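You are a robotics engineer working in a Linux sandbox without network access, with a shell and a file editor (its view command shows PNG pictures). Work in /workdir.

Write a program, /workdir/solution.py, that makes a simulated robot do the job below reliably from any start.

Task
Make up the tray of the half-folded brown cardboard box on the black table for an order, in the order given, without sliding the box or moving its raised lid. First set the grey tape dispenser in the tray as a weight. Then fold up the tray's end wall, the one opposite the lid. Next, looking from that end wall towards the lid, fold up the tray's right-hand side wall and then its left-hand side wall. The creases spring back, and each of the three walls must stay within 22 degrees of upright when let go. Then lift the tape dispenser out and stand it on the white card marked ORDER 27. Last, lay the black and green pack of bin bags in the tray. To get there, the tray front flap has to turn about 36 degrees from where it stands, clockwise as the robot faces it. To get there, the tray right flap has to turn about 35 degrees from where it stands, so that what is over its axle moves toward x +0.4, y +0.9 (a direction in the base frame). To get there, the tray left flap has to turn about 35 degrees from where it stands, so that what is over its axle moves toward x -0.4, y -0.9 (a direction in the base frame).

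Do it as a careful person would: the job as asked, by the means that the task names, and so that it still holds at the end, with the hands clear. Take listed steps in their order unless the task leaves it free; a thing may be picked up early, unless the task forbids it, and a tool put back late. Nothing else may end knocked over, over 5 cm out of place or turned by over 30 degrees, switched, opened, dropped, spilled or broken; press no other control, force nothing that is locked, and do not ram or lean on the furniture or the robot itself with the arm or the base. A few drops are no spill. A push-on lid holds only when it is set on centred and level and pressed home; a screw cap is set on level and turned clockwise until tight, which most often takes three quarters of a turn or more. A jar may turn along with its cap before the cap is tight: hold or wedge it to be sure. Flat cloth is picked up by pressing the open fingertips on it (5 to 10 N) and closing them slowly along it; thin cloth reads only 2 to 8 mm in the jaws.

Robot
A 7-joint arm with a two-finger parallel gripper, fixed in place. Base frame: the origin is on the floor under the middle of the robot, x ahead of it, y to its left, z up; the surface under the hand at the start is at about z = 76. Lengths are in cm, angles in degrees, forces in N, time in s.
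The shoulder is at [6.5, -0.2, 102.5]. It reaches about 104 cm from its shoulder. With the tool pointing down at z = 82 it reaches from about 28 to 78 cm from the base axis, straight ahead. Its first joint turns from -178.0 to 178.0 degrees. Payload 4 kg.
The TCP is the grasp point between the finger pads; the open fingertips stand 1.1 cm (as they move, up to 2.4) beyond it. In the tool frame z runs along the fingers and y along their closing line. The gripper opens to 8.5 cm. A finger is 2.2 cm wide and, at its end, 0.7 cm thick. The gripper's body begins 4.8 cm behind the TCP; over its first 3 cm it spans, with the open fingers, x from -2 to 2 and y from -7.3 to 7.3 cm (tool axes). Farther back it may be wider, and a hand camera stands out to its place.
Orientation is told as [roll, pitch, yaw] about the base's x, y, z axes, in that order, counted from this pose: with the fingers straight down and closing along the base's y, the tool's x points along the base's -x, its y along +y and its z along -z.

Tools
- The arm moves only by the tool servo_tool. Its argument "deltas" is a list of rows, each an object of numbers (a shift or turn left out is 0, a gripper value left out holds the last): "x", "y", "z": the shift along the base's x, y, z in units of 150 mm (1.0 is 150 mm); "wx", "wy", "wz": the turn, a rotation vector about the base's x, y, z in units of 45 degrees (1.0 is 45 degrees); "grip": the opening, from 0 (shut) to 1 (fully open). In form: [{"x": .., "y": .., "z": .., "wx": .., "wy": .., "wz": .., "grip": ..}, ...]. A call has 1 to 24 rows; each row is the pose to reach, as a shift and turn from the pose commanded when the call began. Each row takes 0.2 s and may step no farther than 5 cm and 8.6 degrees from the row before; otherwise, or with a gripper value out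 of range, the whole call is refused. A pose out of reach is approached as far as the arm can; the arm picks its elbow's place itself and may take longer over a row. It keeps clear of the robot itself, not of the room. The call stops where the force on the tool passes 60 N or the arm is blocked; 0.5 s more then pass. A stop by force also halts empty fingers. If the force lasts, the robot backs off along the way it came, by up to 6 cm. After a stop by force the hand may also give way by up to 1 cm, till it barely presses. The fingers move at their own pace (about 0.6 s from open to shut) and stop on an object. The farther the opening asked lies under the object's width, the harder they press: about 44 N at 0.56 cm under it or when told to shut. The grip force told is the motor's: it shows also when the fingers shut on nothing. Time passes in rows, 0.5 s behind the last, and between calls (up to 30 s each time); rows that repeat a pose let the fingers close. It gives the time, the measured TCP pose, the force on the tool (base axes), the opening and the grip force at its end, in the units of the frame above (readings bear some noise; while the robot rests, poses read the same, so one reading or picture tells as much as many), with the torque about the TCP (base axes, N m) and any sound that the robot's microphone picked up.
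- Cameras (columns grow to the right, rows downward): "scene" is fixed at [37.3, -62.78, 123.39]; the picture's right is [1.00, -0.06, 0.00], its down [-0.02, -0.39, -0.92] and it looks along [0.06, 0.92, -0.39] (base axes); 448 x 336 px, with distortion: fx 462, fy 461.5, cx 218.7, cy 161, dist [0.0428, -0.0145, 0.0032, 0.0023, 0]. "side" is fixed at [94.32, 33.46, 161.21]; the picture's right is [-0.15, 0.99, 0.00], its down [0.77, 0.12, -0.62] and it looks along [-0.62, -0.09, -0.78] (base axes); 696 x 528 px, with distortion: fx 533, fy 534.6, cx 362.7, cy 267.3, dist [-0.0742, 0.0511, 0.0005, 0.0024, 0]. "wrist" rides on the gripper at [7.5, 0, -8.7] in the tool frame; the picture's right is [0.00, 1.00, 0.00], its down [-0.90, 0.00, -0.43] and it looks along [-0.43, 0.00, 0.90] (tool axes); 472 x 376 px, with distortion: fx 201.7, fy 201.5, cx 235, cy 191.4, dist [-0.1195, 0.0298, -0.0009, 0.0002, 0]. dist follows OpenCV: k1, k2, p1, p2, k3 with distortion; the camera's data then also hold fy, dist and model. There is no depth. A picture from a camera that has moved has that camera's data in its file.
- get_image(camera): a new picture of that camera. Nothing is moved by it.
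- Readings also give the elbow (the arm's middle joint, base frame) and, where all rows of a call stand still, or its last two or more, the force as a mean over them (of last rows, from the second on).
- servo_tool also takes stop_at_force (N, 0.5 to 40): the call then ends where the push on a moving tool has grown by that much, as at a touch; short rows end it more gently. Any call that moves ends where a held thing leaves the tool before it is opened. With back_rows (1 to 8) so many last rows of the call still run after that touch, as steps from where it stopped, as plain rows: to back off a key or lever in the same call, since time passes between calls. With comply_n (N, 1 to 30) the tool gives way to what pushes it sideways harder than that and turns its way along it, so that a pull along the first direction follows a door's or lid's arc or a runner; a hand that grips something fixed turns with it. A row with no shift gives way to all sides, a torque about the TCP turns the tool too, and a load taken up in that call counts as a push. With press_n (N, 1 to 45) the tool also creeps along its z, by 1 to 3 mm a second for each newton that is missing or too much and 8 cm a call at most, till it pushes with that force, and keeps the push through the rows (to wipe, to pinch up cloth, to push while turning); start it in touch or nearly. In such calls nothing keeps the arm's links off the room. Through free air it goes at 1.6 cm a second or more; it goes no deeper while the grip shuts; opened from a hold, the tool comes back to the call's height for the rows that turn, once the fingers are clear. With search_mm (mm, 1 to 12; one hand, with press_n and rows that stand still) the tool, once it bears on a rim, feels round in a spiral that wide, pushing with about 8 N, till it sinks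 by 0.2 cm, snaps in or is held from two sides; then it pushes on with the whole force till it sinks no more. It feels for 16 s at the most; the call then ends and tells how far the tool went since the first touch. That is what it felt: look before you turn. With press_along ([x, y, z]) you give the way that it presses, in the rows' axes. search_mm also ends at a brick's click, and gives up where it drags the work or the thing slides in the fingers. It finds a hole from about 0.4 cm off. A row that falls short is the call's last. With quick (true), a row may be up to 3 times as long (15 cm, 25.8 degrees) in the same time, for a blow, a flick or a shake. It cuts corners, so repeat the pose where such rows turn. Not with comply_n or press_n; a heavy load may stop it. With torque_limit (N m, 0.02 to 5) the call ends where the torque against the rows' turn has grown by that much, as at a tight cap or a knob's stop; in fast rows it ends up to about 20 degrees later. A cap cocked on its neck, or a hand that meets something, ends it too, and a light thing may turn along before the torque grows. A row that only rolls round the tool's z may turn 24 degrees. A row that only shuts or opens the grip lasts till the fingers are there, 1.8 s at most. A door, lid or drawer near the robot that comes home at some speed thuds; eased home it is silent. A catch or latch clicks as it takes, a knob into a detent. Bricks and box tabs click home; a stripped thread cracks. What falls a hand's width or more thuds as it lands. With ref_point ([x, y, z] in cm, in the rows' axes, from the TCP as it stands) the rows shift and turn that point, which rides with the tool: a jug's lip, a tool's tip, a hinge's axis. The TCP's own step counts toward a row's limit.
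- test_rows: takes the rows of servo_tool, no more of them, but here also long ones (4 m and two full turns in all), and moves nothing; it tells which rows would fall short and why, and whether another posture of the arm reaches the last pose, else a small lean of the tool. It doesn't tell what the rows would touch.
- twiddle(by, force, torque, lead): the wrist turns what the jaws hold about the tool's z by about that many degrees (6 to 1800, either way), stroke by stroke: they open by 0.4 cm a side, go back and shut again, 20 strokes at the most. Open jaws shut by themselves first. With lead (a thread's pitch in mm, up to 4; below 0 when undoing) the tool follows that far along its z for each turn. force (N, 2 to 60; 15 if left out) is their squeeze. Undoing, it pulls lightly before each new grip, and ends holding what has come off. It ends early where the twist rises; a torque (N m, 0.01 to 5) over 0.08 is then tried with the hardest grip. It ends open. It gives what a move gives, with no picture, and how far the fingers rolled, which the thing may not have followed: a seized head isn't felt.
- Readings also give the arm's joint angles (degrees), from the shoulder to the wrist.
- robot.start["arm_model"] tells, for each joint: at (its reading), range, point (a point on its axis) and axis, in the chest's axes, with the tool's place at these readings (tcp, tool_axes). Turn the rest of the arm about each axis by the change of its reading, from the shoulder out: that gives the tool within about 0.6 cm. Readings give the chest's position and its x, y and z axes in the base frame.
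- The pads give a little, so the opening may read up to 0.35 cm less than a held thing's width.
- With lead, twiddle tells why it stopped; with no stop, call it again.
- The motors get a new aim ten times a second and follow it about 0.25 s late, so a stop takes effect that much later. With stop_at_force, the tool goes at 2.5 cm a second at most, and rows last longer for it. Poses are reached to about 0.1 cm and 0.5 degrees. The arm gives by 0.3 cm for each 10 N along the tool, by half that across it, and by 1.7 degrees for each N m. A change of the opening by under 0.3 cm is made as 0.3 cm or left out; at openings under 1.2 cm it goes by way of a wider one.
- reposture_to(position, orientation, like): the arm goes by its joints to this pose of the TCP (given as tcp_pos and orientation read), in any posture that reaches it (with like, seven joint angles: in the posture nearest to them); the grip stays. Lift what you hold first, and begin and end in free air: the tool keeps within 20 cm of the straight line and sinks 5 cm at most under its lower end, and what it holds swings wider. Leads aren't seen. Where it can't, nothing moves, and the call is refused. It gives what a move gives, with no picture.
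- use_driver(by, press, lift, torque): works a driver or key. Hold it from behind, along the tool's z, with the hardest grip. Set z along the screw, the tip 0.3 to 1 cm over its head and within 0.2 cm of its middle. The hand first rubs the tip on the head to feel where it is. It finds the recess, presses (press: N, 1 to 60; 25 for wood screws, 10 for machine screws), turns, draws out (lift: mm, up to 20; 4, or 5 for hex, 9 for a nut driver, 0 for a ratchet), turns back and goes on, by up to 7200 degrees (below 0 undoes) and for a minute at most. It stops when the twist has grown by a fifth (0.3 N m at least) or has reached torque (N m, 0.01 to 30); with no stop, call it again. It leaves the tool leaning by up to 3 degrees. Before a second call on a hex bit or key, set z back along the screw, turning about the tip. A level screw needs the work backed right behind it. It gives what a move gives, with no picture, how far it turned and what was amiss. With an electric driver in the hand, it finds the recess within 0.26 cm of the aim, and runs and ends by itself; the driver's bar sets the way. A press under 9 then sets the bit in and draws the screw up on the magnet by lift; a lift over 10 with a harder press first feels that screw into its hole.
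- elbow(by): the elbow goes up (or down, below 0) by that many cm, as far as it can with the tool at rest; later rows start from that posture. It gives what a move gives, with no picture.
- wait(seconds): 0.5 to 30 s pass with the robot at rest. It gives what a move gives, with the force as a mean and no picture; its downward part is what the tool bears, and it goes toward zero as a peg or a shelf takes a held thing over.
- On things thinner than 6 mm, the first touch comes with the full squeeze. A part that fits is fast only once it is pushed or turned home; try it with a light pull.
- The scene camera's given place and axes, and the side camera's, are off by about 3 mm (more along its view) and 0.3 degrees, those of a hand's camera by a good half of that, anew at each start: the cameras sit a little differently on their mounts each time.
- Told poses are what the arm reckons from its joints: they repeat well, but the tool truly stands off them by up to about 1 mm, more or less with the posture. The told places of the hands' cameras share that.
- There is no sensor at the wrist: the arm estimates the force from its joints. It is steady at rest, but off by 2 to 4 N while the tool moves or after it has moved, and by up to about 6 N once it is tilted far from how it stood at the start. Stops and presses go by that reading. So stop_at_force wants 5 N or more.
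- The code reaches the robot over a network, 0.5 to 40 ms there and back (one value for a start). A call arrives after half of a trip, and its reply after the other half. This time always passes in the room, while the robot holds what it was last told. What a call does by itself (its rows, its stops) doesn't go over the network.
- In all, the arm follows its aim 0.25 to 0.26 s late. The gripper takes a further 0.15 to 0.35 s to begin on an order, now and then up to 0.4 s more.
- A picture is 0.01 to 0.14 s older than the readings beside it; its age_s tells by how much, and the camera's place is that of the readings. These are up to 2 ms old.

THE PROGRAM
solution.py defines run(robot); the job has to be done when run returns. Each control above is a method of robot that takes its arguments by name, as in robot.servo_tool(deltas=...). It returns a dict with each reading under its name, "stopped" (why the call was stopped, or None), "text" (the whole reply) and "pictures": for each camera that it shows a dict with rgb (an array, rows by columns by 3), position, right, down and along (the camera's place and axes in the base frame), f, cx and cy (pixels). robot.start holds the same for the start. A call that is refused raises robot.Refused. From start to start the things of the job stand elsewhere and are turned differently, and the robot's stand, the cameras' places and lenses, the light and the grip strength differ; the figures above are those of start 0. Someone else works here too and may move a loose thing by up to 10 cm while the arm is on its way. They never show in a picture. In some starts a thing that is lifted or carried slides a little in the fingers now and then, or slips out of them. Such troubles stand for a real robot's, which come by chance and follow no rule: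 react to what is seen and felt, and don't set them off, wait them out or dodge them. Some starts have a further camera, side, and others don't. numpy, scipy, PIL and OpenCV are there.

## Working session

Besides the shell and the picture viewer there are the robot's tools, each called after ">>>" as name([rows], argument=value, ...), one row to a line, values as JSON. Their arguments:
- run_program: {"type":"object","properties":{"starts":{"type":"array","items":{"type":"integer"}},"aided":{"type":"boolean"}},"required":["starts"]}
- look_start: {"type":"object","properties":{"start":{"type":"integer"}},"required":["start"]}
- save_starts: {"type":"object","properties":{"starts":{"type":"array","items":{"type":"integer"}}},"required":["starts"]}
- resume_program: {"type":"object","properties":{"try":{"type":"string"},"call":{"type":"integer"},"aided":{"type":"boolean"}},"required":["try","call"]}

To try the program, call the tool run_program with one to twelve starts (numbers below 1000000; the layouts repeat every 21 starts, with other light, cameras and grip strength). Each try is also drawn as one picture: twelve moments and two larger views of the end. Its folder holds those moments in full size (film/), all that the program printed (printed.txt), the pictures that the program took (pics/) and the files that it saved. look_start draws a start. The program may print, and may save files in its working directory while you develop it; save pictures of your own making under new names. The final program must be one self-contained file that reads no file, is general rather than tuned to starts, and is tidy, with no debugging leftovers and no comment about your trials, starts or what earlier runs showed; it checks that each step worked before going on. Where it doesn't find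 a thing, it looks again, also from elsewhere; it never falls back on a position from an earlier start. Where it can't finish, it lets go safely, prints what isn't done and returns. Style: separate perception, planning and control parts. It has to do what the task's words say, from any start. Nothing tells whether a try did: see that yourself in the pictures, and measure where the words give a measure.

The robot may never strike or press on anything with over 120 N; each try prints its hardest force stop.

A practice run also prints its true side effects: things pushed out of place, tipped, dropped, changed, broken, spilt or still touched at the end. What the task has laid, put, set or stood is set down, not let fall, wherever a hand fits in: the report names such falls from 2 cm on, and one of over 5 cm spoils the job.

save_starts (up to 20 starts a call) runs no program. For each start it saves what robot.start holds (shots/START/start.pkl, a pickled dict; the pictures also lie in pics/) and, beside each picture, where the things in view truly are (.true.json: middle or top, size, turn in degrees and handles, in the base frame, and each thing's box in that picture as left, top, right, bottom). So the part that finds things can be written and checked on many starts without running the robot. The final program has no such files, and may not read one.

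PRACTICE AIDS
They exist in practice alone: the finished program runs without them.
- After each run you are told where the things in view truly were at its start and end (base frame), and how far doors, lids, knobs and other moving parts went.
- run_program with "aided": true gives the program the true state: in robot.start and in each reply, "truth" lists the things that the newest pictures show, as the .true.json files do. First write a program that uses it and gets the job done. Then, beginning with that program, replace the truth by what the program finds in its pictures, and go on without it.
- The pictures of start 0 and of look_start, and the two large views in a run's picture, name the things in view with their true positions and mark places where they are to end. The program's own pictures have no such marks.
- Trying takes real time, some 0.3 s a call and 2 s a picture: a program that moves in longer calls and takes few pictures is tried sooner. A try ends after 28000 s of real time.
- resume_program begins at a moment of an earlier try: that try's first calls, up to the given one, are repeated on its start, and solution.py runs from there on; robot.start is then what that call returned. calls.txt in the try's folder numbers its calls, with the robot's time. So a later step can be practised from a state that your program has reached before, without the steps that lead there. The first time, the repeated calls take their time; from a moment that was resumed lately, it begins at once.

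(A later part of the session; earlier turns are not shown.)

```bash
cd /workdir && cat dev/s0_head.py dev/s2_planning.py
```

```text
"""Make up the tray of a half-folded cardboard box and pack it.

The tape dispenser goes into the tray as a weight, the end wall and the two
side walls are folded up, the dispenser goes onto the order card and the pack
of bin bags into the tray.

Parts: shapes of the things, perception, planning, control, and the job.
Lengths are in cm and angles in degrees, in the robot's base frame unless a
thing's own frame is named.
"""
import copy
import itertools
from dataclasses import dataclass, replace
from functools import cached_property, partial

import cv2
import numpy as np
from scipy.spatial import cKDTree
from scipy.spatial.transform import Rotation

TABLE_Z = 76.0
UP = np.array([0.0, 0.0, 1.0])


def turn(axis, degrees):
    """The rotation matrix for a turn about a unit axis."""
    return Rotation.from_rotvec(np.asarray(axis, float) * degrees, degrees=True).as_matrix()


def heading(degrees):
    """The level unit vector with this bearing."""
    return np.array([np.cos(np.radians(degrees)), np.sin(np.radians(degrees)), 0.0])


def wrap(degrees, period=360.0):
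    return (degrees + period / 2) % period - period / 2


def square_grid(half_width, step):
    """Level offsets that fill a square."""
    steps = step * np.arange(-round(half_width / step), round(half_width / step) + 1)
    return np.array([(x, y, 0.0) for x in steps for y in steps])


class Mishap(Exception):
    """Something went wrong that another try may put right."""


class Failure(Exception):
    """The job cannot go on."""


# =============================================================================
# Shapes of the things
# =============================================================================

TABLE = (74, 83, 84)
BEIGE = (213, 201, 169)
BROWN = (160, 126, 94)
WHITE = (235, 235, 235)
GREY = (148, 151, 160)
SHADE = (92, 94, 98)
DARK = (60, 60, 61)
TAPE = (182, 173, 122)
GREEN = (66, 158, 80)
PRINT = (145, 145, 143)
YELLOW = (152, 140, 85)


class Shape:
    """Flat, convex, four-cornered faces, each with a colour for its front and its back."""

    def __init__(self, faces, roll=0.0):
        self.roll = roll    # how far the thing is turned over about its length
        self.corners = np.array([face[0] for face in faces], float)
        c = self.corners
        normals = np.cross(c[:, 2] - c[:, 0], c[:, 3] - c[:, 1])
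        self.normals = normals / np.linalg.norm(normals, axis=1, keepdims=True)
        self.inwards = np.cross(self.normals[:, None], np.roll(c, -1, axis=1) - c)
        shade = 0.72 + 0.28 * np.abs(self.normals[:, 2, None, None])
        self.colours = shade * np.array([(face[1], face[-1]) for face in faces], float)

    def cast(self, origin, rays):
        """How far each ray goes to the shape (inf if it misses), and the colour it meets."""
        facing = rays @ self.normals.T
        offset = np.sum(self.normals * (self.corners[:, 0] - origin), axis=1)
        length = offset / np.where(np.abs(facing) < 1e-9, 1e-9, facing)
        hit = length > 0
        for k in range(4):
            inwards = self.inwards[:, k]
            inside = np.sum(inwards * (origin - self.corners[:, k]), axis=1)
            hit &= inside + length * (rays @ inwards.T) >= 0
        length = np.where(hit, length, np.inf)
        rows, nearest = np.arange(len(rays)), length.argmin(axis=1)
        back = (facing[rows, nearest] > 0).astype(int)
        return length[rows, nearest], self.colours[nearest, back]

    @cached_property
    def cloud(self):
        """Points spread closely over the faces."""
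        points = []
        for a, b, c, d in self.corners:
            across, along = (int(np.linalg.norm(side) / 0.7) + 2 for side in (b - a, d - a))
            points.append(np.linspace(np.linspace(a, b, across), np.linspace(d, c, across), along).reshape(-1, 3))
        return np.vstack(points)


def band(profile, y0, y1, colour):
    """The faces swept by an (x, z) profile from y0 to y1."""
    return [([(a[0], y0, a[1]), (b[0], y0, b[1]), (b[0], y1, b[1]), (a[0], y1, a[1])], colour)
            for a, b in zip(profile, profile[1:])]


def dispenser_shape():
    """x runs from the cutter to the roll."""
    cheek = [(-7.4, 5.5), (-6.0, 5.5), (-4.8, 3.3), (-1.5, 3.3), (3.3, 5.5), (6.2, 4.0), (7.4, 2.2)]
    roll = [(2.8 + 3.1 * np.cos(a), 4.2 + 3.1 * np.sin(a)) for a in np.radians([-20, 20, 60, 105])]
    faces = band([(-7.4, 0), (-7.4, 5.5), (-5.9, 5.5)], -2.9, 2.9, GREY)
    faces += band([(7.4, 0), (7.4, 2.2), (6.3, 2.2)], -2.9, 2.9, GREY)
    faces += band([(-5.9, 5.5), (-5.9, 1.5), (6.3, 1.5)], -2.85, 2.85, SHADE)
    faces += band([(1.3, 4.4), (1.8, 5.7), (3.6, 5.7), (4.1, 4.4)], -2.1, 2.1, DARK)
    faces += band(roll + [(-6.7, 5.6)], -1.0, 1.0, TAPE)
    for side in (-1, 1):
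        faces += band(cheek, 2.0 * side, 2.9 * side, GREY)
        y = 2.9 * side
        faces += [([(a[0], y, 0), (b[0], y, 0), (b[0], y, b[1]), (a[0], y, a[1])][::-side], GREY, SHADE)
                  for a, b in zip(cheek, cheek[1:])]
        faces += [([(x, side, z) for x, z in roll], TAPE),
                  ([(x, side, z) for x, z in (roll[3], (0.0, 5.0), (0.3, 3.0), roll[0])], TAPE)]
    return Shape(faces)


PACK_AXIS = 2.65    # its height


def pack_shape(roll):
    """A round pack along x with flat sealed ends, rolled about its axis by `roll`."""
    def arc(*angles):
        return [(2.55 * np.sin(a), 2.55 * np.cos(a)) for a in np.radians(angles)]

    text = [(-7.4, -5.7, DARK), (-5.7, 1.7, PRINT)]
    prints = [(arc(-90, -62), [(-7.4, 7.4, DARK)]),
              (arc(-62, -10), text + [(1.7, 3.1, DARK), (3.1, 6.3, YELLOW), (6.3, 7.4, DARK)]),
              (arc(-10, 16), text + [(1.7, 7.4, DARK)]),
              (arc(16, 30), [(-7.4, 7.4, DARK)]),
              (arc(30, 60), [(-7.4, 7.4, GREEN)]),
              (arc(60, 90), [(-7.4, 7.4, GREEN)]),
              ([(-2.55, 0.02), (1.2, 0.02)], [(-9.3, 9.3, DARK)]),
              ([(1.2, 0.02), (2.55, 0.02)], [(-9.3, 9.3, GREEN)])]
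    faces = [(np.array([(x0, *a), (x1, *a), (x1, *b), (x0, *b)]) @ turn((1, 0, 0), roll + half).T + PACK_AXIS * UP,
              colour) for half in (0, 180) for (a, b), spans in prints for x0, x1, colour in spans]
    return Shape(faces, roll)


def card_shape():
    return Shape(band([(-6.35, 0.2), (6.35, 0.2)], -3.8, 3.8, WHITE))


@dataclass(frozen=True)
class Wall:
    """A wall of the tray in the box's frame: x points to the lid, y to the left."""
    name: str
    bearing: float      # of the level direction out of the tray
    crease: float       # how far the crease is from the tray's middle
    height: float
    rim: tuple          # the straight stretches of the top edge, along the crease

    def point(self, along, up, angle):
        """A point of the wall when it is folded `angle` up from flat."""
        out = self.crease + up * np.cos(np.radians(angle))
        return (heading(self.bearing) * out + heading(self.bearing + 90) * along
                + UP * (0.1 + up * np.sin(np.radians(angle))))


WALLS = (Wall("end wall", 180.0, 11.65, 5.75, ((-10.0, -2.6), (2.6, 10.0))),
         Wall("right-hand wall", -90.0, 10.6, 5.6, ((-7.3, 8.2),)),
         Wall("left-hand wall", 90.0, 10.6, 5.6, ((-8.2, 7.3),)))
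HALF_FOLDED = (54.0, 55.0, 55.0)
TRAY_FLOOR = 0.2
# The raised lid's left-hand side: the foot and top of its back, the top and foot of its rim.
LID_SIDE = np.array([(17.9, 11.4, 0.1), (21.05, 11.4, 22.8), (15.6, 13.1, 24.6), (12.2, 13.1, 0.6)])
LID_TOP = 25.3


def box_shape(angles):
    """The box with its walls at these angles. A face's front is the inside of the box."""
    left, right = LID_SIDE, LID_SIDE * (1, -1, 1)
    brim = np.array([(15.6, 11.2, LID_TOP), (15.6, -11.2, LID_TOP)])
    faces = [[(-11.65, -10.6, 0.2), (17.9, -10.6, 0.2), (17.9, 10.6, 0.2), (-11.65, 10.6, 0.2)],
             [right[0], right[1], left[1], left[0]], left, right[::-1],
             [left[1], right[1], brim[1], brim[0]]]
    for wall, angle in zip(WALLS, angles):
        low, high = {180.0: (-10.3, 10.3), -90.0: (-11.2, 9.0), 90.0: (-9.0, 11.2)}[wall.bearing]
        half = max(-low, high)
        faces.append([wall.point(half, 0, angle), wall.point(-half, 0, angle),
                      wall.point(low, wall.height, angle), wall.point(high, wall.height, angle)])
    return Shape([(corners, BEIGE, BROWN) for corners in faces])


@dataclass(frozen=True)
class Kind:
    """A sort of thing: its looks, its size and the scale of the detail that shows it."""
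    name: str
    shapes: tuple       # the ways in which it may look
    size: tuple
    grain: float
    period: float = 360.0


BOX = Kind("box", (box_shape(HALF_FOLDED),), (23.3, 21.2, 5.8), 2.4)
CARD = Kind("order card", (card_shape(),), (12.7, 7.6, 0.2), 1.0, 180.0)
DISPENSER = Kind("tape dispenser", (dispenser_shape(),), (15.0, 5.8, 7.2), 0.8)
PACK = Kind("pack of bin bags", tuple(pack_shape(r) for r in range(-90, 90, 15)), (19.0, 5.0, 5.2), 0.9)


@dataclass(frozen=True, eq=False)
class Thing:
    """A thing at a place: `position` is the middle of its underside."""
    kind: Kind
    shape: Shape
    position: np.ndarray
    yaw: float
    score: float = 0.0
    angles: tuple = HALF_FOLDED

    @property
    def axes(self):
        return turn(UP, self.yaw)

    def to_base(self, points):
        return self.position + np.asarray(points, float) @ self.axes.T

    def to_own(self, points):
        return (np.asarray(points, float) - self.position) @ self.axes

    def cast(self, origin, rays):
        return self.shape.cast(self.to_own(origin), rays @ self.axes)

    def with_angles(self, angles):
        return replace(self, angles=tuple(angles), shape=box_shape(angles))

    def footprint(self):
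        half = np.array(self.kind.size) / 2
        return self.to_base([half * (x, y, 0) for x in (-1, 1) for y in (-1, 1)])

    def abreast_of(self, other):
        """This thing, slid along its own length till its middle is beside that of `other`."""
        return replace(self, position=self.to_base((self.to_own(other.position)[0], 0, 0)))

    def shift_from(self, other):
        """How far, at the most, a point of this thing is from where it was in `other`."""
        turned = np.radians(abs(wrap(self.yaw - other.yaw, 180.0)))
        return np.linalg.norm((self.position - other.position)[:2]) + turned * self.kind.size[0] / 2



# =============================================================================
# Planning
# =============================================================================
# A pose of the tool is an array [x, y, z, yaw, roll, lean]. With all three angles
# at zero the fingers point straight down and close along the base's y. Lean tips
# the hand about its closing line and roll about the length of what it holds, so
# a held thing stays level while only the yaw changes.

FINGERS_DOWN = np.diag([-1.0, 1.0, -1.0])
SHOULDER = np.array([6.0, 0.0, 102.5])
HAND_LENGTH = 30.9          # from the wrist's centre to the TCP
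ARM_LENGTH = 73.3           # from the shoulder to the wrist's centre, stretched
TWIST_LIMIT = 170.0         # of the last joint, either way
FULL_GAP = 8.5
SHUT_TIP = 2.4              # how far the shut fingertips stand beyond the TCP
FINGER_HALF = 1.05          # from between the shut fingers to the middle of a wall that they touch
WRIST_CAMERA = np.array([7.5, 0.0, -8.7])
SIGHT_LINE = np.array([-0.28, 0.0, 0.96])   # in which the wrist camera sees most, in tool axes

SURVEY_Z = 114.0
GRASP_HEIGHT = 3.0
CARRY_HEIGHT = 9.0          # of a carried thing's underside
PUSH_HEIGHT = 4.2           # of the fingertips on a wall
SPRING_BACK = 17.5          # of a crease that is let go
LOW_WALL = 50.0             # under this angle a wall's rim may be too low for upright fingers
CLEAR = 2.0                 # the room to keep round the hand where there is a choice
TOUCHING = -0.5             # the room at which the hand would touch, as its spheres are generous
LEANS = (0, 8, -8, 15, -15, 22, -22, 30, -30)
ROLLS = (0, 12, -12, 24, -24)


def tool_axes(poses):
    return Rotation.from_euler("ZXY", poses[..., 3:], degrees=True).as_matrix() @ FINGERS_DOWN


def wrist_from_shoulder(poses):
    return poses[..., :3] - HAND_LENGTH * tool_axes(poses)[..., 2] - SHOULDER


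def arm_bearing(poses):
    wrist = wrist_from_shoulder(poses)
    return np.degrees(np.arctan2(wrist[..., 1], wrist[..., 0]))


def twist(poses):
    """About where the last joint stands with the elbow up."""
    return poses[..., 3] - arm_bearing(poses) + 180.0


def make_pose(position, yaw, roll=0.0, lean=0.0):
    """A pose whose yaw is so counted that no way to it leads over the last joint's end stop."""
    pose = np.array([*position, yaw, roll, lean], float)
    pose[3] += wrap(twist(pose)) - twist(pose)
    return pose


def pose_with(tool_point, point, yaw, roll=0.0, lean=0.0):
    """The pose that brings a point of the tool to a point in the room."""
    return make_pose(point - tool_axes(np.array([*point, yaw, roll, lean])) @ tool_point, yaw, roll, lean)


def shifted(pose, offsets):
    """The pose moved by one offset, or by each of several."""
    offsets = np.asarray(offsets, float)
    return pose + np.concatenate([offsets, np.zeros_like(offsets)], axis=-1)


def reachable(poses, reserve=1.0):
    wrist = wrist_from_shoulder(poses)
    return ((np.linalg.norm(wrist, axis=-1) < ARM_LENGTH - reserve)
            & (np.linalg.norm(wrist[..., :2], axis=-1) > 20 + reserve)
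            & (np.abs(twist(poses)) < TWIST_LIMIT - 12 * reserve))


def outreach(poses):
    return np.linalg.norm(poses[..., :2] - SHOULDER[:2], axis=-1)


def span(steps):
    """About how far the hand's outer parts move in steps from pose to pose."""
    return np.linalg.norm(steps * (1, 1, 1, 0.15, 0.4, 0.4), axis=-1)


def hand_spheres(gap):
    """Rows [x, y, z, radius], in tool axes, that cover the hand at this opening."""
    opened = gap / FULL_GAP
    tip = SHUT_TIP - 1.3 * opened ** 2
    spheres = [(8.3, 0, -9.8, 2.6), (5, 0, -12, 2.2), (-5, 0, -9.3, 2.3), (0, 0, -12, 4.3), (0, 0, -15, 4.3)]
    spheres += [(0, 0, z, 4.8) for z in (-19, -23, -27, -31)]
    for side in (-1, 1):
        spheres += [(0, side * (gap / 2 + 0.3), tip - 1.0, 1.0), (0, side * (gap / 2 + 0.7), tip - 3.0, 1.3),
                    (0, side * (3.0 + 2.4 * opened), -4.0, 1.7), (0, side * (4.3 + 0.9 * opened), -6.3, 2.1),
                    (0, side * 2.5, -8, 2.7), (5.6, side * 2.8, -16.5, 2.2)]
    return np.array(spheres, float)


def loaded_spheres(thing, hold):
    """The spheres of the hand, and of a thing that it grips in the pose `hold`."""
    length, width, height = thing.kind.size
    points = [(x, y, z) for x in np.linspace(-length / 2, length / 2, 9)
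              for y in (-width / 2, 0, width / 2) for z in (0, height / 2)]
    points = (thing.to_base(points) - hold[:3]) @ tool_axes(hold)
    return np.vstack([hand_spheres(width), np.c_[points, np.full(len(points), 0.3)]])


class Room:
    """The things that the hand has to keep clear of, but for what lies flat on the table."""

    def __init__(self, things):
        clouds = [thing.to_base(thing.shape.cloud[thing.shape.cloud[:, 2] > 1.0]) for thing in things]
        self.tree = cKDTree(np.vstack([SHOULDER] + clouds))

    def clearance(self, poses, spheres):
        """The least room round the spheres in each pose, counted up to a little over CLEAR."""
        flat = poses.reshape(-1, 6)
        centres = flat[:, None, :3] + spheres[:, :3] @ tool_axes(flat).transpose(0, 2, 1)
        distances = self.tree.query(centres, distance_upper_bound=8.0)[0] - spheres[:, 3]
        return np.minimum(distances.min(axis=1), CLEAR + 1.0).reshape(poses.shape[:-1])

    def best_leg(self, start, ends, spheres):
        """Of straight legs from a pose, the roomiest short one: its end and its least room."""
        room = self.clearance(np.linspace(start, ends, 7), spheres)
        merit = room.mean(axis=0) - 0.08 * span(ends - ends.mean(axis=0)) - 100 * ~reachable(ends)
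        best = merit.argmax()
        return ends[best], room[:, best].min() if reachable(ends[best]) else -np.inf


def plan_path(room, start, goal, spheres, rise_cost):
    """The corners of a clear way to a pose: straight if that will do, else with the least detour.

    Detours away from the robot count as long, for little is known of what stands there.
    """
    first, last = room.clearance(np.array([start, goal]), spheres)
    offsets = np.vstack([square_grid(24, 4) + rise * UP for rise in (0, 4, 10, 18, 26)])
    paths = np.vstack([np.stack(np.broadcast_arrays(start, shifted(start + a * (goal - start), offsets),
                                                    shifted(start + b * (goal - start), offsets), goal), axis=1)
                       for a, b in ((0.5, 0.5), (0.25, 0.75), (0, 0.5), (0.5, 1), (0, 1))])
    costs = (span(np.diff(paths, axis=1)).sum(axis=1) + rise_cost * np.tile(offsets[:, 2], 5)
             + 3 * outreach(paths).max(axis=1))
    for path in itertools.chain([np.array([start, goal])], paths[costs.argsort()]):
        poses = np.vstack([np.linspace(a, b, int(span(b - a) / 1.2) + 2) for a, b in zip(path, path[1:])])
        needed = np.minimum(np.minimum(first + 0.2 * span(poses - start), last + 0.2 * span(poses - goal)), CLEAR)
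        if reachable(poses, 0.0).all() and (room.clearance(poses, spheres) > needed - 0.3).all():
            return [b for a, b in zip(path, path[1:]) if span(b - a) > 0.01]
    raise Mishap("there is no clear way for the hand")


def survey_pose(bearing):
    """High over the lid and near the robot, with the camera looking down and outwards."""
    return make_pose((*(SHOULDER + 42 * heading(bearing))[:2], SURVEY_Z), bearing + 180, lean=20)


def plan_view(room, now, thing):
    """A pose from which the wrist camera sees a thing well; the box, from over its tray."""
    distance, yaw_step = (31, 180) if thing.kind is BOX else (36, 20)
    poses = np.array([pose_with(WRIST_CAMERA + distance * SIGHT_LINE, thing.position, yaw, lean=lean)
                      for yaw in thing.yaw + np.arange(0, 360, yaw_step) for lean in LEANS])
    costs = 0.5 * np.abs(poses[:, 5]) - 10 * room.clearance(poses, hand_spheres(FULL_GAP))
    if thing.kind is BOX:
        costs += 0.2 * np.abs(wrap(poses[:, 3] - thing.yaw))
    else:
        costs += 0.03 * np.abs(poses[:, 3] - now[3]) + 2 * np.maximum(outreach(poses) - 50, 0)
    costs[~reachable(poses)] = np.inf
    if np.isinf(costs.min()):
        raise Mishap(f"the {thing.kind.name} is out of reach")
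    return poses[costs.argmin()]


@dataclass(frozen=True, eq=False)
class Access:
    """The way to a thing where it stands: open by `hover` and `near` to `hold`, loaded from there to `lifted`."""
    hover: np.ndarray
    near: np.ndarray
    hold: np.ndarray
    lifted: np.ndarray
    room: float


def plan_access(room, thing, hold):
    if not reachable(hold):
        return Access(hold, hold, hold, hold, -np.inf)
    back, hand = -tool_axes(hold)[:, 2], hand_spheres(FULL_GAP)
    over_top = back / back[2] * (thing.kind.size[2] + 2.0 - GRASP_HEIGHT)
    near, low = room.best_leg(hold, shifted(hold, over_top + np.arange(-4, 5, 2)[:, None] * heading(hold[3])), hand)
    hover, high = room.best_leg(near, shifted(near, 8 * back + square_grid(4, 2)), hand)
    lifted, loaded = room.best_leg(hold, shifted(hold, CARRY_HEIGHT * UP + square_grid(3, 1.5)),
                                   loaded_spheres(thing, hold))
    return Access(hover, near, hold, lifted, min(low, high, loaded + 1.0))


def access_cost(access, now):
    if access.room < TOUCHING:
        return np.inf
    return 0.01 * abs(access.hold[3] - now[3]) + 3 * max(CLEAR - access.room, 0.0) + 10 * max(0.8 - access.room, 0.0)


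def destination(thing, onto):
    """The thing as it is to stand: in line with the card or the tray, and about in its middle.

    The long pack goes a little towards the tray's open end, away from the end wall.
    """
    place = onto.to_base((0.8 if thing.kind is PACK else 0.0, 0.0, 0.0))
    return replace(thing, position=on_table(place) + TRAY_FLOOR * UP, yaw=onto.yaw)


def plan_placing(room, thing, hold, onto):
    """The access to a thing's destination for a hand that grips it in the pose `hold`."""
    accesses = []
    for half_turn in (0, 180):
        placed = replace(destination(thing, onto), yaw=onto.yaw + half_turn)
        pose = make_pose(placed.to_base(thing.to_own(hold[:3])), hold[3] + placed.yaw - thing.yaw, *hold[4:])
        accesses.append(plan_access(room, placed, pose))
    return min(accesses, key=lambda access: access_cost(access, hold))


def grasps(thing):
    """The poses in which a thing may be held, each after its cost, the plainest first.

    The pack, being round and light, may also be taken askew, and is sooner taken off its middle.
    """
    rolls, weight = (ROLLS, 0.3) if thing.kind is PACK else ((0,), 0.7)
    options = []
    for half_turn, lean, roll, along in itertools.product((0, 180), (*LEANS, 38, -38), rolls, (0, -3, 3, -5.5, 5.5)):
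        short = GRASP_HEIGHT - PACK_AXIS + 0.03 * abs(roll)     # keeps the lower finger off the ground
        hold = pose_with(short * UP, thing.to_base((along, 0, PACK_AXIS)), thing.yaw + half_turn, roll, lean)
        options.append((0.1 * abs(lean) + 3 * (abs(lean) > 30) + 0.2 * abs(roll) + weight * along ** 2, hold))
    return sorted(options, key=lambda option: option[0])


def plan_picking(room, now, thing, onto):
    """The access to a thing, in a grasp in which it can also be set down on `onto`."""
    best, least = None, np.inf
    for cost, hold in grasps(thing):
        if cost >= least or room.clearance(hold, hand_spheres(FULL_GAP)) < TOUCHING:
            continue
        pick = plan_access(room, thing, hold)
        cost += access_cost(pick, now)
        if cost < least:
            cost += access_cost(plan_placing(room, thing, hold, onto), hold)
        if cost < least:
            best, least = pick, cost
    if not best:
        raise Mishap(f"there is no room or reach to move the {thing.kind.name}")
    return best


def push_stations(angle, rest):
    """How shut fingers push a wall that stands at `angle` so that it springs back to `rest`.

    Gives their slant and their tips' places (out from the crease, up), from over the wall on.
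    Inwards they rise with the wall's rim, which would catch on them if it had to slide up;
    a wall that lies low is first scooped up from under its rim.
    """
    past = rest + (SPRING_BACK if rest > angle else -SPRING_BACK)
    reached = PUSH_HEIGHT / np.tan(np.radians(past))
    if angle < LOW_WALL:
        slant, way = 40, [(8.0, 0.9), (4.6, 0.8), (3.8, 2.2), (reached + 0.5, PUSH_HEIGHT - 0.5)]
    elif rest > angle:
        slant, way = 0, [(FINGER_HALF + 5.0, PUSH_HEIGHT - 2.4), (FINGER_HALF + 1.0, PUSH_HEIGHT),
                         (reached + FINGER_HALF, PUSH_HEIGHT)]
    else:
        slant, way = 0, [(-4.0, PUSH_HEIGHT), (reached - FINGER_HALF, PUSH_HEIGHT)]
    start = way[0][0]
    return slant, [(start, 12.0), *way, (start, PUSH_HEIGHT), (start, 12.0)]


def plan_push(room, now, box, index, rest):
    """The poses in which the shut fingers push a wall, to leave it at the angle `rest`, and draw back."""
    wall, hand = WALLS[index], hand_spheres(0.0)
    bearing = box.yaw + wall.bearing
    slant, stations = push_stations(box.angles[index], rest)
    options = []
    for side, lean, along in itertools.product((-1, 1), LEANS, (0, -2.5, 2.5, -5.5, 5.5)):
        foot = on_table(box.position) + wall.crease * heading(bearing) + along * heading(bearing + 90)
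        poses = np.array([pose_with(SHUT_TIP * UP, foot + out * heading(bearing) + up * UP,
                                    bearing + 90 * side, slant * side, lean) for out, up in stations])
        if reachable(poses).all():
            least = min(room.clearance(poses, hand[hand[:, 2] < -3]).min(), room.clearance(poses[1], hand) + 1, CLEAR)
            options.append((0.1 * abs(lean) + 0.4 * abs(along) + 0.01 * abs(poses[0, 3] - now[3]) - 3 * least, poses))
    if not options:
        raise Mishap(f"the {wall.name} is out of reach")
    return min(options, key=lambda option: option[0])[1]


def plan_righting(room, now, pack):
    """The poses in which the hand comes down on a rolled pack, turns it back about its axis and leaves."""
    axis = pack.position + PACK_AXIS * UP
    options = []
    for half_turn, first, last in itertools.product((0, 180), ROLLS, ROLLS):
        stations = [(11.0, first, 0.0), (1.0, first, 0.0), (1.0, first, 0.4), (1.0, (first + last) / 2, 0.4),
                    (1.0, last, 0.4), (1.0, last, 0.1), (11.0, last, 0.1)]
        poses = np.array([pose_with(back * UP, axis + rise * UP, pack.yaw + half_turn, roll)
                          for back, roll, rise in stations])
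        if reachable(poses).all() and room.clearance(poses, hand_spheres(FULL_GAP)).min() > 0.5:
            left = pack.shape.roll + (first - last if half_turn else last - first)
            options.append((abs(left) + 0.1 * abs(first + last) + 0.01 * abs(poses[0, 3] - now[3]), poses))
    if not options:
        raise Mishap("there is no room to turn the pack")
    return min(options, key=lambda option: option[0])[1]


def lies_well(thing, onto):
    """Whether a thing is on the middle of the card, or wholly on the tray's floor."""
    if onto.kind is CARD:
        return bool(np.all(np.abs(onto.to_own(thing.position)[:2]) < (2.5, 1.5)))
    spare = 2.0 if thing.kind is DISPENSER else -0.5
    return bool(np.all(np.abs(onto.to_own(thing.footprint())[:, :2]) < np.array(BOX.size[:2]) / 2 - spare))
```

```bash
cd /workdir && cat dev/s1_perception.py dev/s3_control.py
```

```text
# =============================================================================
# Perception
# =============================================================================

# What the open gripper hides of the wrist picture, in the camera's normalised coordinates.
GRIPPER_OUTLINE = np.array([(-1.3, 0.70), (-0.85, 0.37), (-0.68, 0.40), (-0.43, 0.12), (-0.31, 0.12),
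                            (-0.31, 0.27), (-0.39, 0.50), (-0.25, 0.59), (0.25, 0.59), (0.39, 0.50),
                            (0.31, 0.27), (0.31, 0.12), (0.45, 0.12), (0.68, 0.40), (0.85, 0.37),
                            (1.3, 0.70), (1.3, 1.2), (-1.3, 1.2)])
FINGERTIP_ROW = 0.12
SURE = {BOX: 0.40, CARD: 0.65, DISPENSER: 0.52, PACK: 0.48}     # the least scores of true matches


def colour_features(rgb, most_green):
    """Lightness, warmth and greenness; the last two hardly change with the shading."""
    red, green, blue = np.moveaxis(np.asarray(rgb, np.float32), -1, 0)
    total = red + green + blue + 45.0
    return np.stack([0.2 * np.log(total), 1.8 * (red - blue) / total,
                     most_green * np.tanh(1.2 * (2 * green - red - blue) / total / most_green)], axis=-1)


def colour_cast(picture):
    """The light's colour, from the gripper's neutral black at the foot of a wrist picture."""
    black = np.asarray(picture["rgb"][-24:-4], np.float32).reshape(-1, 3) + 2.0
    black = black[black.sum(axis=1) <= np.percentile(black.sum(axis=1), 75)].mean(axis=0)
    return np.clip(black / black.mean(), 0.8, 1.25)


class View:
    """One picture of the wrist camera, and which of its pixels may be used."""

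    def __init__(self, picture, cast, gap):
        self.origin = np.array(picture["position"], float)
        self.axes = np.array([picture["right"], picture["down"], picture["along"]], float)
        self.focal = np.array([picture["f"], picture.get("fy", picture["f"])], float)
        self.centre = np.array([picture["cx"], picture["cy"]], float)
        self.dist = np.array(picture.get("dist", np.zeros(5)), float)
        rgb = np.asarray(picture["rgb"], np.float32)
        tinted = np.clip((215 - rgb.min(axis=-1, keepdims=True)) / 40, 0, 1)    # burnt-out whites bear no cast
        self.rgb = (rgb / cast ** tinted).astype(np.float32)
        self.most_green, self._blurred = 10.0, {}
        self.usable = np.zeros(rgb.shape[:2], np.uint8)
        self.usable[3:-3, 3:-3] = 1
        if gap > 8.0:
            cv2.fillPoly(self.usable, [(GRIPPER_OUTLINE * self.focal + self.centre).round().astype(np.int32)], 0)
        else:
            self.usable[int(FINGERTIP_ROW * self.focal[1] + self.centre[1]):] = 0

    def muted(self):
        """The same view, with strong green counting no more than other contrasts do."""
        other = copy.copy(self)
        other.most_green, other._blurred = 0.25, {}
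        return other

    def without(self, *things):
        """The same view with the pixels of these things left out."""
        height, width = self.usable.shape
        pixels = np.stack(np.meshgrid(np.arange(1.5, width, 4), np.arange(1.5, height, 4)), axis=-1)
        flat = cv2.undistortPoints(((pixels - self.centre) / self.focal).reshape(-1, 1, 2), np.eye(3), self.dist)
        rays = np.c_[flat[:, 0], np.ones(len(flat))] @ self.axes
        covered = np.zeros(len(rays), bool)
        for thing in things:
            if thing:
                covered |= np.isfinite(thing.cast(self.origin, rays)[0])
        covered = cv2.resize(covered.reshape(pixels.shape[:2]).astype(np.uint8), (width, height))
        other = copy.copy(self)
        other.usable = self.usable * (1 - cv2.dilate(covered, np.ones((7, 7), np.uint8)))
        return other

    def project(self, points):
        """The pixels of points; what is behind the camera or far off its axis lands outside."""
        x, y, z = np.moveaxis(((points - self.origin) @ self.axes.T).astype(np.float32), -1, 0)
        k1, k2, p1, p2, k3 = (float(k) for k in self.dist)
        x, y = x / np.maximum(z, 0.01), y / np.maximum(z, 0.01)
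        r2 = np.minimum(x * x + y * y, 3.5)
        scale = 1 + r2 * (k1 + r2 * (k2 + r2 * k3))
        xd = x * scale + 2 * p1 * x * y + p2 * (r2 + 2 * x * x)
        yd = y * scale + 2 * p2 * x * y + p1 * (r2 + 2 * y * y)
        pixels = np.stack([xd, yd], axis=-1) * self.focal + self.centre
        return np.where(((z > 1) & (r2 < 3.5))[..., None], pixels, -100).astype(np.float32)

    def pixels_per_cm(self, point):
        return self.focal[0] / np.linalg.norm(point - self.origin)

    def read(self, pixels, blur):
        """The features at a 2-D array of pixels, blurred by so many pixels, and their usability."""
        level = int(round(2 * np.log2(max(blur, 0.5))))
        if level not in self._blurred:
            self._blurred[level] = colour_features(cv2.GaussianBlur(self.rgb, (0, 0), 2 ** (level / 2)),
                                                   self.most_green)
        return (cv2.remap(self._blurred[level], pixels, None, cv2.INTER_LINEAR),
                cv2.remap(self.usable, pixels, None, cv2.INTER_NEAREST).astype(np.float32))


class Template:
    """How a thing and a rim of ground round it look from one view, as points in its own frame."""

    def __init__(self, view, thing, ground, spacing):
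        corners = thing.to_base(thing.shape.corners.reshape(-1, 3))
        middle = (corners.min(axis=0) + corners.max(axis=0)) / 2
        distance = np.linalg.norm(middle - view.origin)
        along = (middle - view.origin) / distance
        right = np.cross(along, view.axes[1])
        right /= np.linalg.norm(right)
        plane = np.array([right, np.cross(along, right)])
        seen = corners - view.origin
        outline = seen @ plane.T * (distance / np.maximum(seen @ along, 0.4 * distance))[:, None]
        rim = max(1, round(1.6 * thing.kind.grain / spacing))
        steps = [np.arange(low - (rim + 0.37) * spacing, high + rim * spacing, spacing)
                 for low, high in zip(outline.min(axis=0), outline.max(axis=0))]
        grid = np.stack(np.meshgrid(*steps), axis=-1)
        rays = along * distance + grid.reshape(-1, 2) @ plane
        length, colours = thing.cast(view.origin, rays)
        hit = np.isfinite(length)
        near = cv2.dilate(hit.reshape(grid.shape[:2]).astype(np.uint8), np.ones((3, 3), np.uint8), iterations=rim)
        keep = near.ravel() > 0
        length = np.where(hit, length, (thing.position[2] - view.origin[2]) / np.minimum(rays[:, 2], -0.1))
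        self.points = thing.to_own(view.origin + rays[keep] * length[keep, None])
        self.features = colour_features(np.where(hit[:, None], colours, ground)[keep], view.most_green)
        self.blur = 0.5 * spacing * view.pixels_per_cm(middle)
        self.view = view

    def scores(self, positions, yaw):
        """The correlation with the picture at each position, less where much is hidden."""
        points = self.points @ turn(UP, yaw).T + positions[:, None]
        seen, weight = self.view.read(self.view.project(points), self.blur)
        count = weight.sum(axis=1) + 1e-6
        seen = seen * weight[..., None]
        seen_sum, own_sum = np.einsum("pnc->pc", seen), weight @ self.features
        both = np.einsum("pnc,nc->p", seen, self.features) - (seen_sum * own_sum).sum(axis=1) / count
        seen_spread = np.einsum("pnc,pnc->p", seen, seen) - (seen_sum ** 2).sum(axis=1) / count
        own_spread = weight @ (self.features ** 2).sum(axis=1) - (own_sum ** 2).sum(axis=1) / count
        tint = ((seen_sum - own_sum)[:, 1:] ** 2).sum(axis=1) / count
        seen_spread = np.maximum(seen_spread, 0) + 0.5 * tint + count * 0.02 ** 2
        own_spread = np.maximum(own_spread, 0) + count * 0.02 ** 2
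        correlation = both / (0.5 * np.sqrt(seen_spread * own_spread) + 0.25 * (seen_spread + own_spread))
        return correlation * np.clip(count / len(self.points) / 0.5, 0, 1)


def score_of(thing):
    return thing.score


def refine(view, thing, ground):
    """Slide and turn a thing to where it matches the picture best."""
    for share in (1.0, 0.5, 0.25, 0.12):
        step = share * thing.kind.grain
        template = Template(view, thing, ground, max(share, 0.45) * thing.kind.grain)
        for _ in range(4):
            positions = thing.position + square_grid(2 * step, step)
            yaws = thing.yaw + np.degrees(2.5 * step / thing.kind.size[0]) * np.arange(-1, 2)
            scores = np.array([template.scores(positions, yaw) for yaw in yaws])
            i, j = np.unravel_index(scores.argmax(), scores.shape)
            thing = replace(thing, position=positions[j], yaw=wrap(yaws[i]), score=float(scores[i, j]))
            if (i, j) == (1, len(positions) // 2):
                break
    return thing


def best_look(view, thing, ground):
    """Refine a thing in the one of its looks that suits the picture best.

    The pack's green band marks it out but lies anywhere across it, so it is placed in a muted view.
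    """
    if len(thing.kind.shapes) == 1:
        return refine(view, thing, ground)
    muted = view.muted()
    positions = thing.to_base([(x, y, 0) for x in np.arange(-3, 3.1, 0.75) for y in np.arange(-4, 4.1, 0.4)])
    looks = []
    for shape, half_turn in itertools.product(thing.kind.shapes, (0, 180)):
        look = replace(thing, shape=shape, yaw=thing.yaw + half_turn)
        scores = Template(muted, look, ground, 0.8 * thing.kind.grain).scores(positions, look.yaw)
        looks.append(replace(look, position=positions[scores.argmax()], score=float(scores.max())))
    best = max((refine(muted, look, ground) for look in sorted(looks, key=score_of)[-4:]), key=score_of)
    scores = Template(view, best, ground, 0.5 * best.kind.grain).scores(best.position[None], best.yaw)
    return replace(best, score=float(scores[0]))


def search(view, kind, middle, radius, ground, allowed, shapes=None):
    """The best match for a kind of thing, in any yaw, within a square round `middle`."""
    step = 1.5 * kind.grain
    tile = min(radius, 14.0)
    shapes = shapes or kind.shapes[len(kind.shapes) // 6::4]
    found = []
    for centre in middle + square_grid(radius - tile, 2 * tile):
        positions = centre + square_grid(tile, step)
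        shown = view.read(view.project(positions[None] + UP * kind.size[2] / 2), 0)[1][0] > 0
        positions = positions[shown & allowed(positions)]
        if not len(positions):
            continue
        for shape, yaw in itertools.product(shapes, np.arange(0, kind.period, 15.0)):
            thing = Thing(kind, shape, positions.mean(axis=0), yaw)
            scores = Template(view, thing, ground, 1.2 * kind.grain).scores(positions, yaw)
            found.append(replace(thing, position=positions[scores.argmax()], score=float(scores.max())))
    distinct = []
    for thing in sorted(found, key=score_of, reverse=True):
        if len(distinct) < 5 and all(np.linalg.norm(thing.position - other.position) > 3 * step
                                     or abs(wrap(thing.yaw - other.yaw, kind.period)) > 35 for other in distinct):
            distinct.append(thing)
    refined = [refine(view, thing, ground) for thing in distinct]
    return best_look(view, max(refined, key=score_of), ground) if refined else None


class Edges:
    """Points on straight edges of the box, each with the picture's direction across its edge."""

    def __init__(self, view, box, lines, hide=True):
        starts, ends = np.array(lines, float).transpose(1, 0, 2)
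        share = np.linspace(0.04, 0.96, 16)[None, :, None]
        points = (starts[:, None] + share * (ends - starts)[:, None]).reshape(-1, 3)
        ahead = points + np.repeat(ends - starts, share.size, axis=0) * 0.02
        rays = box.to_base(points) - view.origin
        free = box.cast(view.origin, rays)[0] > 1 - 0.6 / np.linalg.norm(rays, axis=1)
        keep = free if hide else np.ones(len(points), bool)
        along = view.project(box.to_base(ahead[keep])) - view.project(box.to_base(points[keep]))
        self.across = along[:, ::-1] * (1, -1) / (np.linalg.norm(along, axis=1, keepdims=True) + 1e-6)
        self.points, self.view = points[keep], view

    def profiles(self, points, width):
        """The features on one side of, on, and on the other side of each point, and their usability."""
        pixels = self.view.project(points)
        reads = [self.view.read((pixels + side * width * self.across).astype(np.float32), 0.45 * width)
                 for side in (-1, 0, 1)]
        return reads[0][0], reads[1][0], reads[2][0], reads[0][1] * reads[2][1]

    def scores(self, positions, yaw, width):
        """How much of the edges shows as a step or a dark line, for the box at each position."""
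        before, on, after, weight = self.profiles(self.points @ turn(UP, yaw).T + positions[:, None], width)
        step = np.linalg.norm(after - before, axis=-1)
        line = np.maximum(np.minimum(before[..., 0], after[..., 0]) - on[..., 0], 0)
        strength = step + 6 * line
        return (weight * strength / (strength + 0.06)).sum(axis=1) / (weight.sum(axis=1) + 15)


def rim_lines(wall, angle):
    return [(wall.point(a, wall.height, angle), wall.point(b, wall.height, angle)) for a, b in wall.rim]


def box_edges(view, box, unknown):
    """The edges that tell the box's place: all but those of the walls whose angles are unknown.

    The crease of a folded wall is left out too, as it lies in that wall's shadow.
    """
    left, right = LID_SIDE, LID_SIDE * (1, -1, 1)
    lines = [((x, y, TRAY_FLOOR), (x, 0, TRAY_FLOOR)) for x in (11.65, 17.8) for y in (-10, 10)]
    lines += [(left[2], left[3]), (right[2], right[3])]
    for wall, angle in zip(WALLS, box.angles):
        if wall not in unknown:
            lines += rim_lines(wall, angle)
            if angle < 65:
                lines += [(wall.point(end, 0.1, 90), wall.point(0, 0.1, 90)) for end in (-10, 10)]
    return Edges(view, box, lines)


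def fit_box(view, box, unknown, pull):
    """Place the box exactly by its edges; its height takes up the camera's error along its view.

    Each cm away from where it was thought to be costs `pull` of the score.
    """
    edges = box_edges(view, box, unknown)
    if len(edges.points) < 40:
        return replace(box, score=0.0)
    start, scale = box.position, view.pixels_per_cm(box.position)
    heights = TABLE_Z + np.arange(-0.75, 0.8, 0.15)
    for half_width, step, yaw_step, turns in ((1.8, 0.2, 0.8, 6), (0.4, 0.1, 0.3, 2), (0.15, 0.05, 0.15, 2)):
        positions = box.position + square_grid(half_width, step)
        if step < 0.2:
            positions = np.array([(x, y, z) for x, y, _ in positions for z in heights])
        yaws = box.yaw + yaw_step * np.arange(-turns, turns + 1)
        scores = np.array([edges.scores(positions, yaw, max(1.5, 1.5 * step * scale)) for yaw in yaws])
        merits = scores - pull * np.linalg.norm((positions - start)[:, :2], axis=1)
        i, j = np.unravel_index(merits.argmax(), merits.shape)
        box = replace(box, position=positions[j], yaw=wrap(yaws[i]), score=float(scores[i, j]))
    return box


def wall_angle(view, box, wall):
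    """A wall's angle from where its rim shows, seen from over the tray; None if it does not show."""
    camera = box.to_own(view.origin)
    edge_on = np.degrees(np.arctan2(camera[2], camera @ heading(wall.bearing) - wall.crease))
    angles = np.arange(45.0, min(edge_on, 130.0), 0.5)
    if not len(angles):
        return None
    edges = Edges(view, box, rim_lines(wall, 80.0), hide=False)
    offsets = np.array([wall.point(0, wall.height, a) - wall.point(0, wall.height, 80.0) for a in angles])
    points = box.to_base(edges.points + offsets[:, None])
    before, _, after, weight = edges.profiles(points, 1.5)
    outwards = view.project(points + 0.3 * heading(box.yaw + wall.bearing)) - view.project(points)
    drop = (before - after)[..., :2].sum(axis=-1) * np.sign((outwards * edges.across).sum(axis=-1))
    scores = (weight * drop / (np.abs(drop) + 0.25)).sum(axis=1) / (weight.sum(axis=1) + 3)
    return float(angles[scores.argmax()]) if scores.max() > 0.15 else None


def on_table(point):
    return np.array([point[0], point[1], TABLE_Z])


def within_reach(positions):
    distance = np.hypot(positions[:, 0], positions[:, 1])
    return (distance > 25) & (distance < 100) & (positions[:, 0] > 0)


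def may_be_tray(view, positions):
    """Which places are in reach and pale round about, like the tray's floor; a closed box is brown."""
    lightness = view.rgb.sum(axis=-1)
    ring = positions[:, None] + np.array([7.5 * heading(bearing) for bearing in range(0, 360, 45)])
    pale = cv2.remap(lightness, view.project(ring), None, cv2.INTER_NEAREST) > 0.6 * np.percentile(lightness, 98)
    return within_reach(positions) & (pale.sum(axis=1) >= 3)


def in_tray(box, positions):
    x, y, _ = box.to_own(positions).T
    return (x > -11) & (x < 16) & (np.abs(y) < 10)


def shows_plainly(view, thing):
    template = Template(view, thing, TABLE, thing.kind.grain)
    return template.scores(thing.position + square_grid(1.0, 0.5), thing.yaw).max() > 0.6


def find_box(view, known, middle, radius, unknown=()):
    """The box near `middle`, placed by its edges and scored by them; None if it is not there.

    Its edges repeat, so a new place has to fit clearly better than the last one.
    """
    view = view.without(known.get(DISPENSER), known.get(PACK))
    last = known.get(BOX)
    angles = last.angles if last else HALF_FOLDED
    rough = search(view, BOX, on_table(middle), radius, TABLE, partial(may_be_tray, view), (box_shape(angles),))
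    fresh = fit_box(view, rough.with_angles(angles), unknown, 0.0) if rough and rough.score > 0.4 else None
    if not last:
        return fresh
    same = fit_box(view, last, unknown, 0.04)
    return fresh if fresh and fresh.score > same.score + 0.08 else same


def find(view, kind, known, middle, radius):
    """The best match for a thing near `middle`, on the table or in the tray, or None.

    `known` holds the things as they were last seen, by kind.
    """
    if kind is BOX:
        return find_box(view, known, middle, radius)
    box, last = known.get(BOX), known.get(kind)
    others = [thing for other, thing in known.items() if other not in (kind, BOX)
              and (other is not CARD or shows_plainly(view, thing))]
    view = view.without(*others)

    def outside(positions):
        return within_reach(positions) & ~(in_tray(box, positions) if box else np.False_)

    places = [(view.without(box), TABLE, on_table(middle), radius, outside)]
    if box and kind is not CARD and np.linalg.norm((box.position - middle)[:2]) < radius + 12:
        places.append((view, BEIGE, on_table(box.position) + TRAY_FLOOR * UP, 13.0, partial(in_tray, box)))
    found = []
    for part, ground, centre, reach, allowed in places:
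        found.append(search(part, kind, centre, reach, ground, allowed))
        if last and allowed(last.position[None])[0]:
            found.append(best_look(part, last, ground))
    return max(filter(None, found), key=score_of, default=None)


def find_clutter(views, known, middle):
    """The outline, on the table round `middle`, of the stacks of brown and white goods that stand there."""
    cells = (on_table(middle) + square_grid(25, 1.0)).reshape(51, 51, 3)
    votes = np.zeros(cells.shape[:2])
    for view in views:
        features, usable = view.without(*known.values()).read(view.project(cells), 1.0)
        if usable[15:-15, 15:-15].mean() > 0.3:
            table = np.median(features[15:-15, 15:-15][usable[15:-15, 15:-15] > 0], axis=0)
            lighter, warmer, _ = np.moveaxis(features - table, -1, 0)
            votes += usable * np.where((lighter > 0.12) | (warmer > 0.15), 1, -1)
    covered = cv2.morphologyEx((votes > 0).astype(np.uint8), cv2.MORPH_OPEN, np.ones((5, 5), np.uint8))
    return cells[covered > cv2.erode(covered, np.ones((3, 3), np.uint8))]


def is_match(thing, last=None):
    """Whether a find can be trusted; less is asked of one at the place where the thing last was."""
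    if not thing:
        return False
    return thing.score > SURE[thing.kind] - (0.12 if last and thing.shift_from(last) < 1.5 else 0.0)


def likeliest(matches, box):
    """The best of the matches from several views.

    It counts for a match that other views agree with it, and that it lies near the box of the job.
    """
    def merit(thing):
        agreeing = sum(thing.shift_from(other) < 4.0 for other in matches)
        return thing.score + 0.08 * agreeing - (0.003 * thing.shift_from(box) if box else 0.0)

    return max(matches, key=merit)

# =============================================================================
# Control
# =============================================================================

class Arm:
    """The robot's calls, in terms of poses."""

    def __init__(self, robot):
        self.robot, self.state = robot, robot.start
        self.held_width = None

    @property
    def pose(self):
        turned = Rotation.from_euler("xyz", self.state["orientation"], degrees=True)
        return make_pose(self.state["tcp_pos"], *turned.as_euler("ZXY", degrees=True))

    @property
    def gap(self):
        return self.state["finger_gap"]

    def is_awry(self):
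        """Whether the arm has left the posture that the planning reckons with, as when its wrist flips."""
        *_, bend, last = self.state["joint angles"]
        return bend < 0 or abs(last - twist(self.pose)) > 75

    def picture(self):
        return self.robot.get_image(camera="wrist")["pictures"]["wrist"]

    def move(self, goal, step=4.0, force=None):
        """Go straight to a pose by `step` a row. With `force`, end at such a push and return True."""
        start = self.pose
        count = int(max(np.linalg.norm((goal - start)[:3]) / step, np.linalg.norm((goal - start)[3:]) / 7.5)) + 1
        position, axes = start[:3], tool_axes(start)
        for poses in np.array_split(np.linspace(start, goal, count + 1)[1:], (count + 22) // 23):
            turns = Rotation.from_matrix(tool_axes(poses) @ axes.T).as_rotvec(degrees=True)
            rows = [dict(zip(("x", "y", "z", "wx", "wy", "wz"), row))
                    for row in np.c_[(poses[:, :3] - position) / 15, turns / 45].tolist()]
            self.state = self.robot.servo_tool(deltas=rows, **({"stop_at_force": force} if force else {}))
            self._check_hold()
            if self.state["stopped"]:
                if force:
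                    return True
                raise Mishap(f"the arm was stopped: {self.state['stopped']}")
            position, axes = poses[-1, :3], tool_axes(poses[-1])
        if span(goal - self.pose) > 1.5:
            raise Mishap("the arm fell short of its aim")
        return False

    def feel(self, goal, force):
        """Go slowly towards a pose; True if something is in the way.

        The force reading wanders, so a touch only counts when it comes twice at one place.
        """
        touched = None
        while self.move(goal, 0.5, force):
            if touched is not None and span(self.pose - touched) < 0.6:
                return True
            touched = self.pose
        return False

    def unwind(self, goal):
        """Go by the joints to a pose in free air, into the posture with the elbow up; False if there is no way."""
        like = [float(angle) for angle in (arm_bearing(goal), 10, 0, 80, 0, 70, twist(goal))]
        angles = Rotation.from_euler("ZXY", goal[3:], degrees=True).as_euler("xyz", degrees=True)
        try:
            self.state = self.robot.reposture_to(position=goal[:3].tolist(), orientation=angles.tolist(), like=like)
        except self.robot.Refused:
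            return False
        return True

    def shut(self):
        self.state = self.robot.servo_tool(deltas=[{"grip": 0.0}])

    def open(self):
        self.held_width = None
        if self.gap < FULL_GAP - 0.3:
            self.state = self.robot.servo_tool(deltas=[{"grip": 1.0}])

    def grasp(self, width):
        self.shut()
        if abs(self.gap - width) > 0.8:
            raise Mishap("the fingers did not close on the thing")
        self.held_width = self.gap

    def _check_hold(self):
        if self.held_width and (self.gap < self.held_width - 1.0 or "left the tool" in (self.state["stopped"] or "")):
            self.held_width = None
            raise Mishap("the thing slipped out of the fingers")
```

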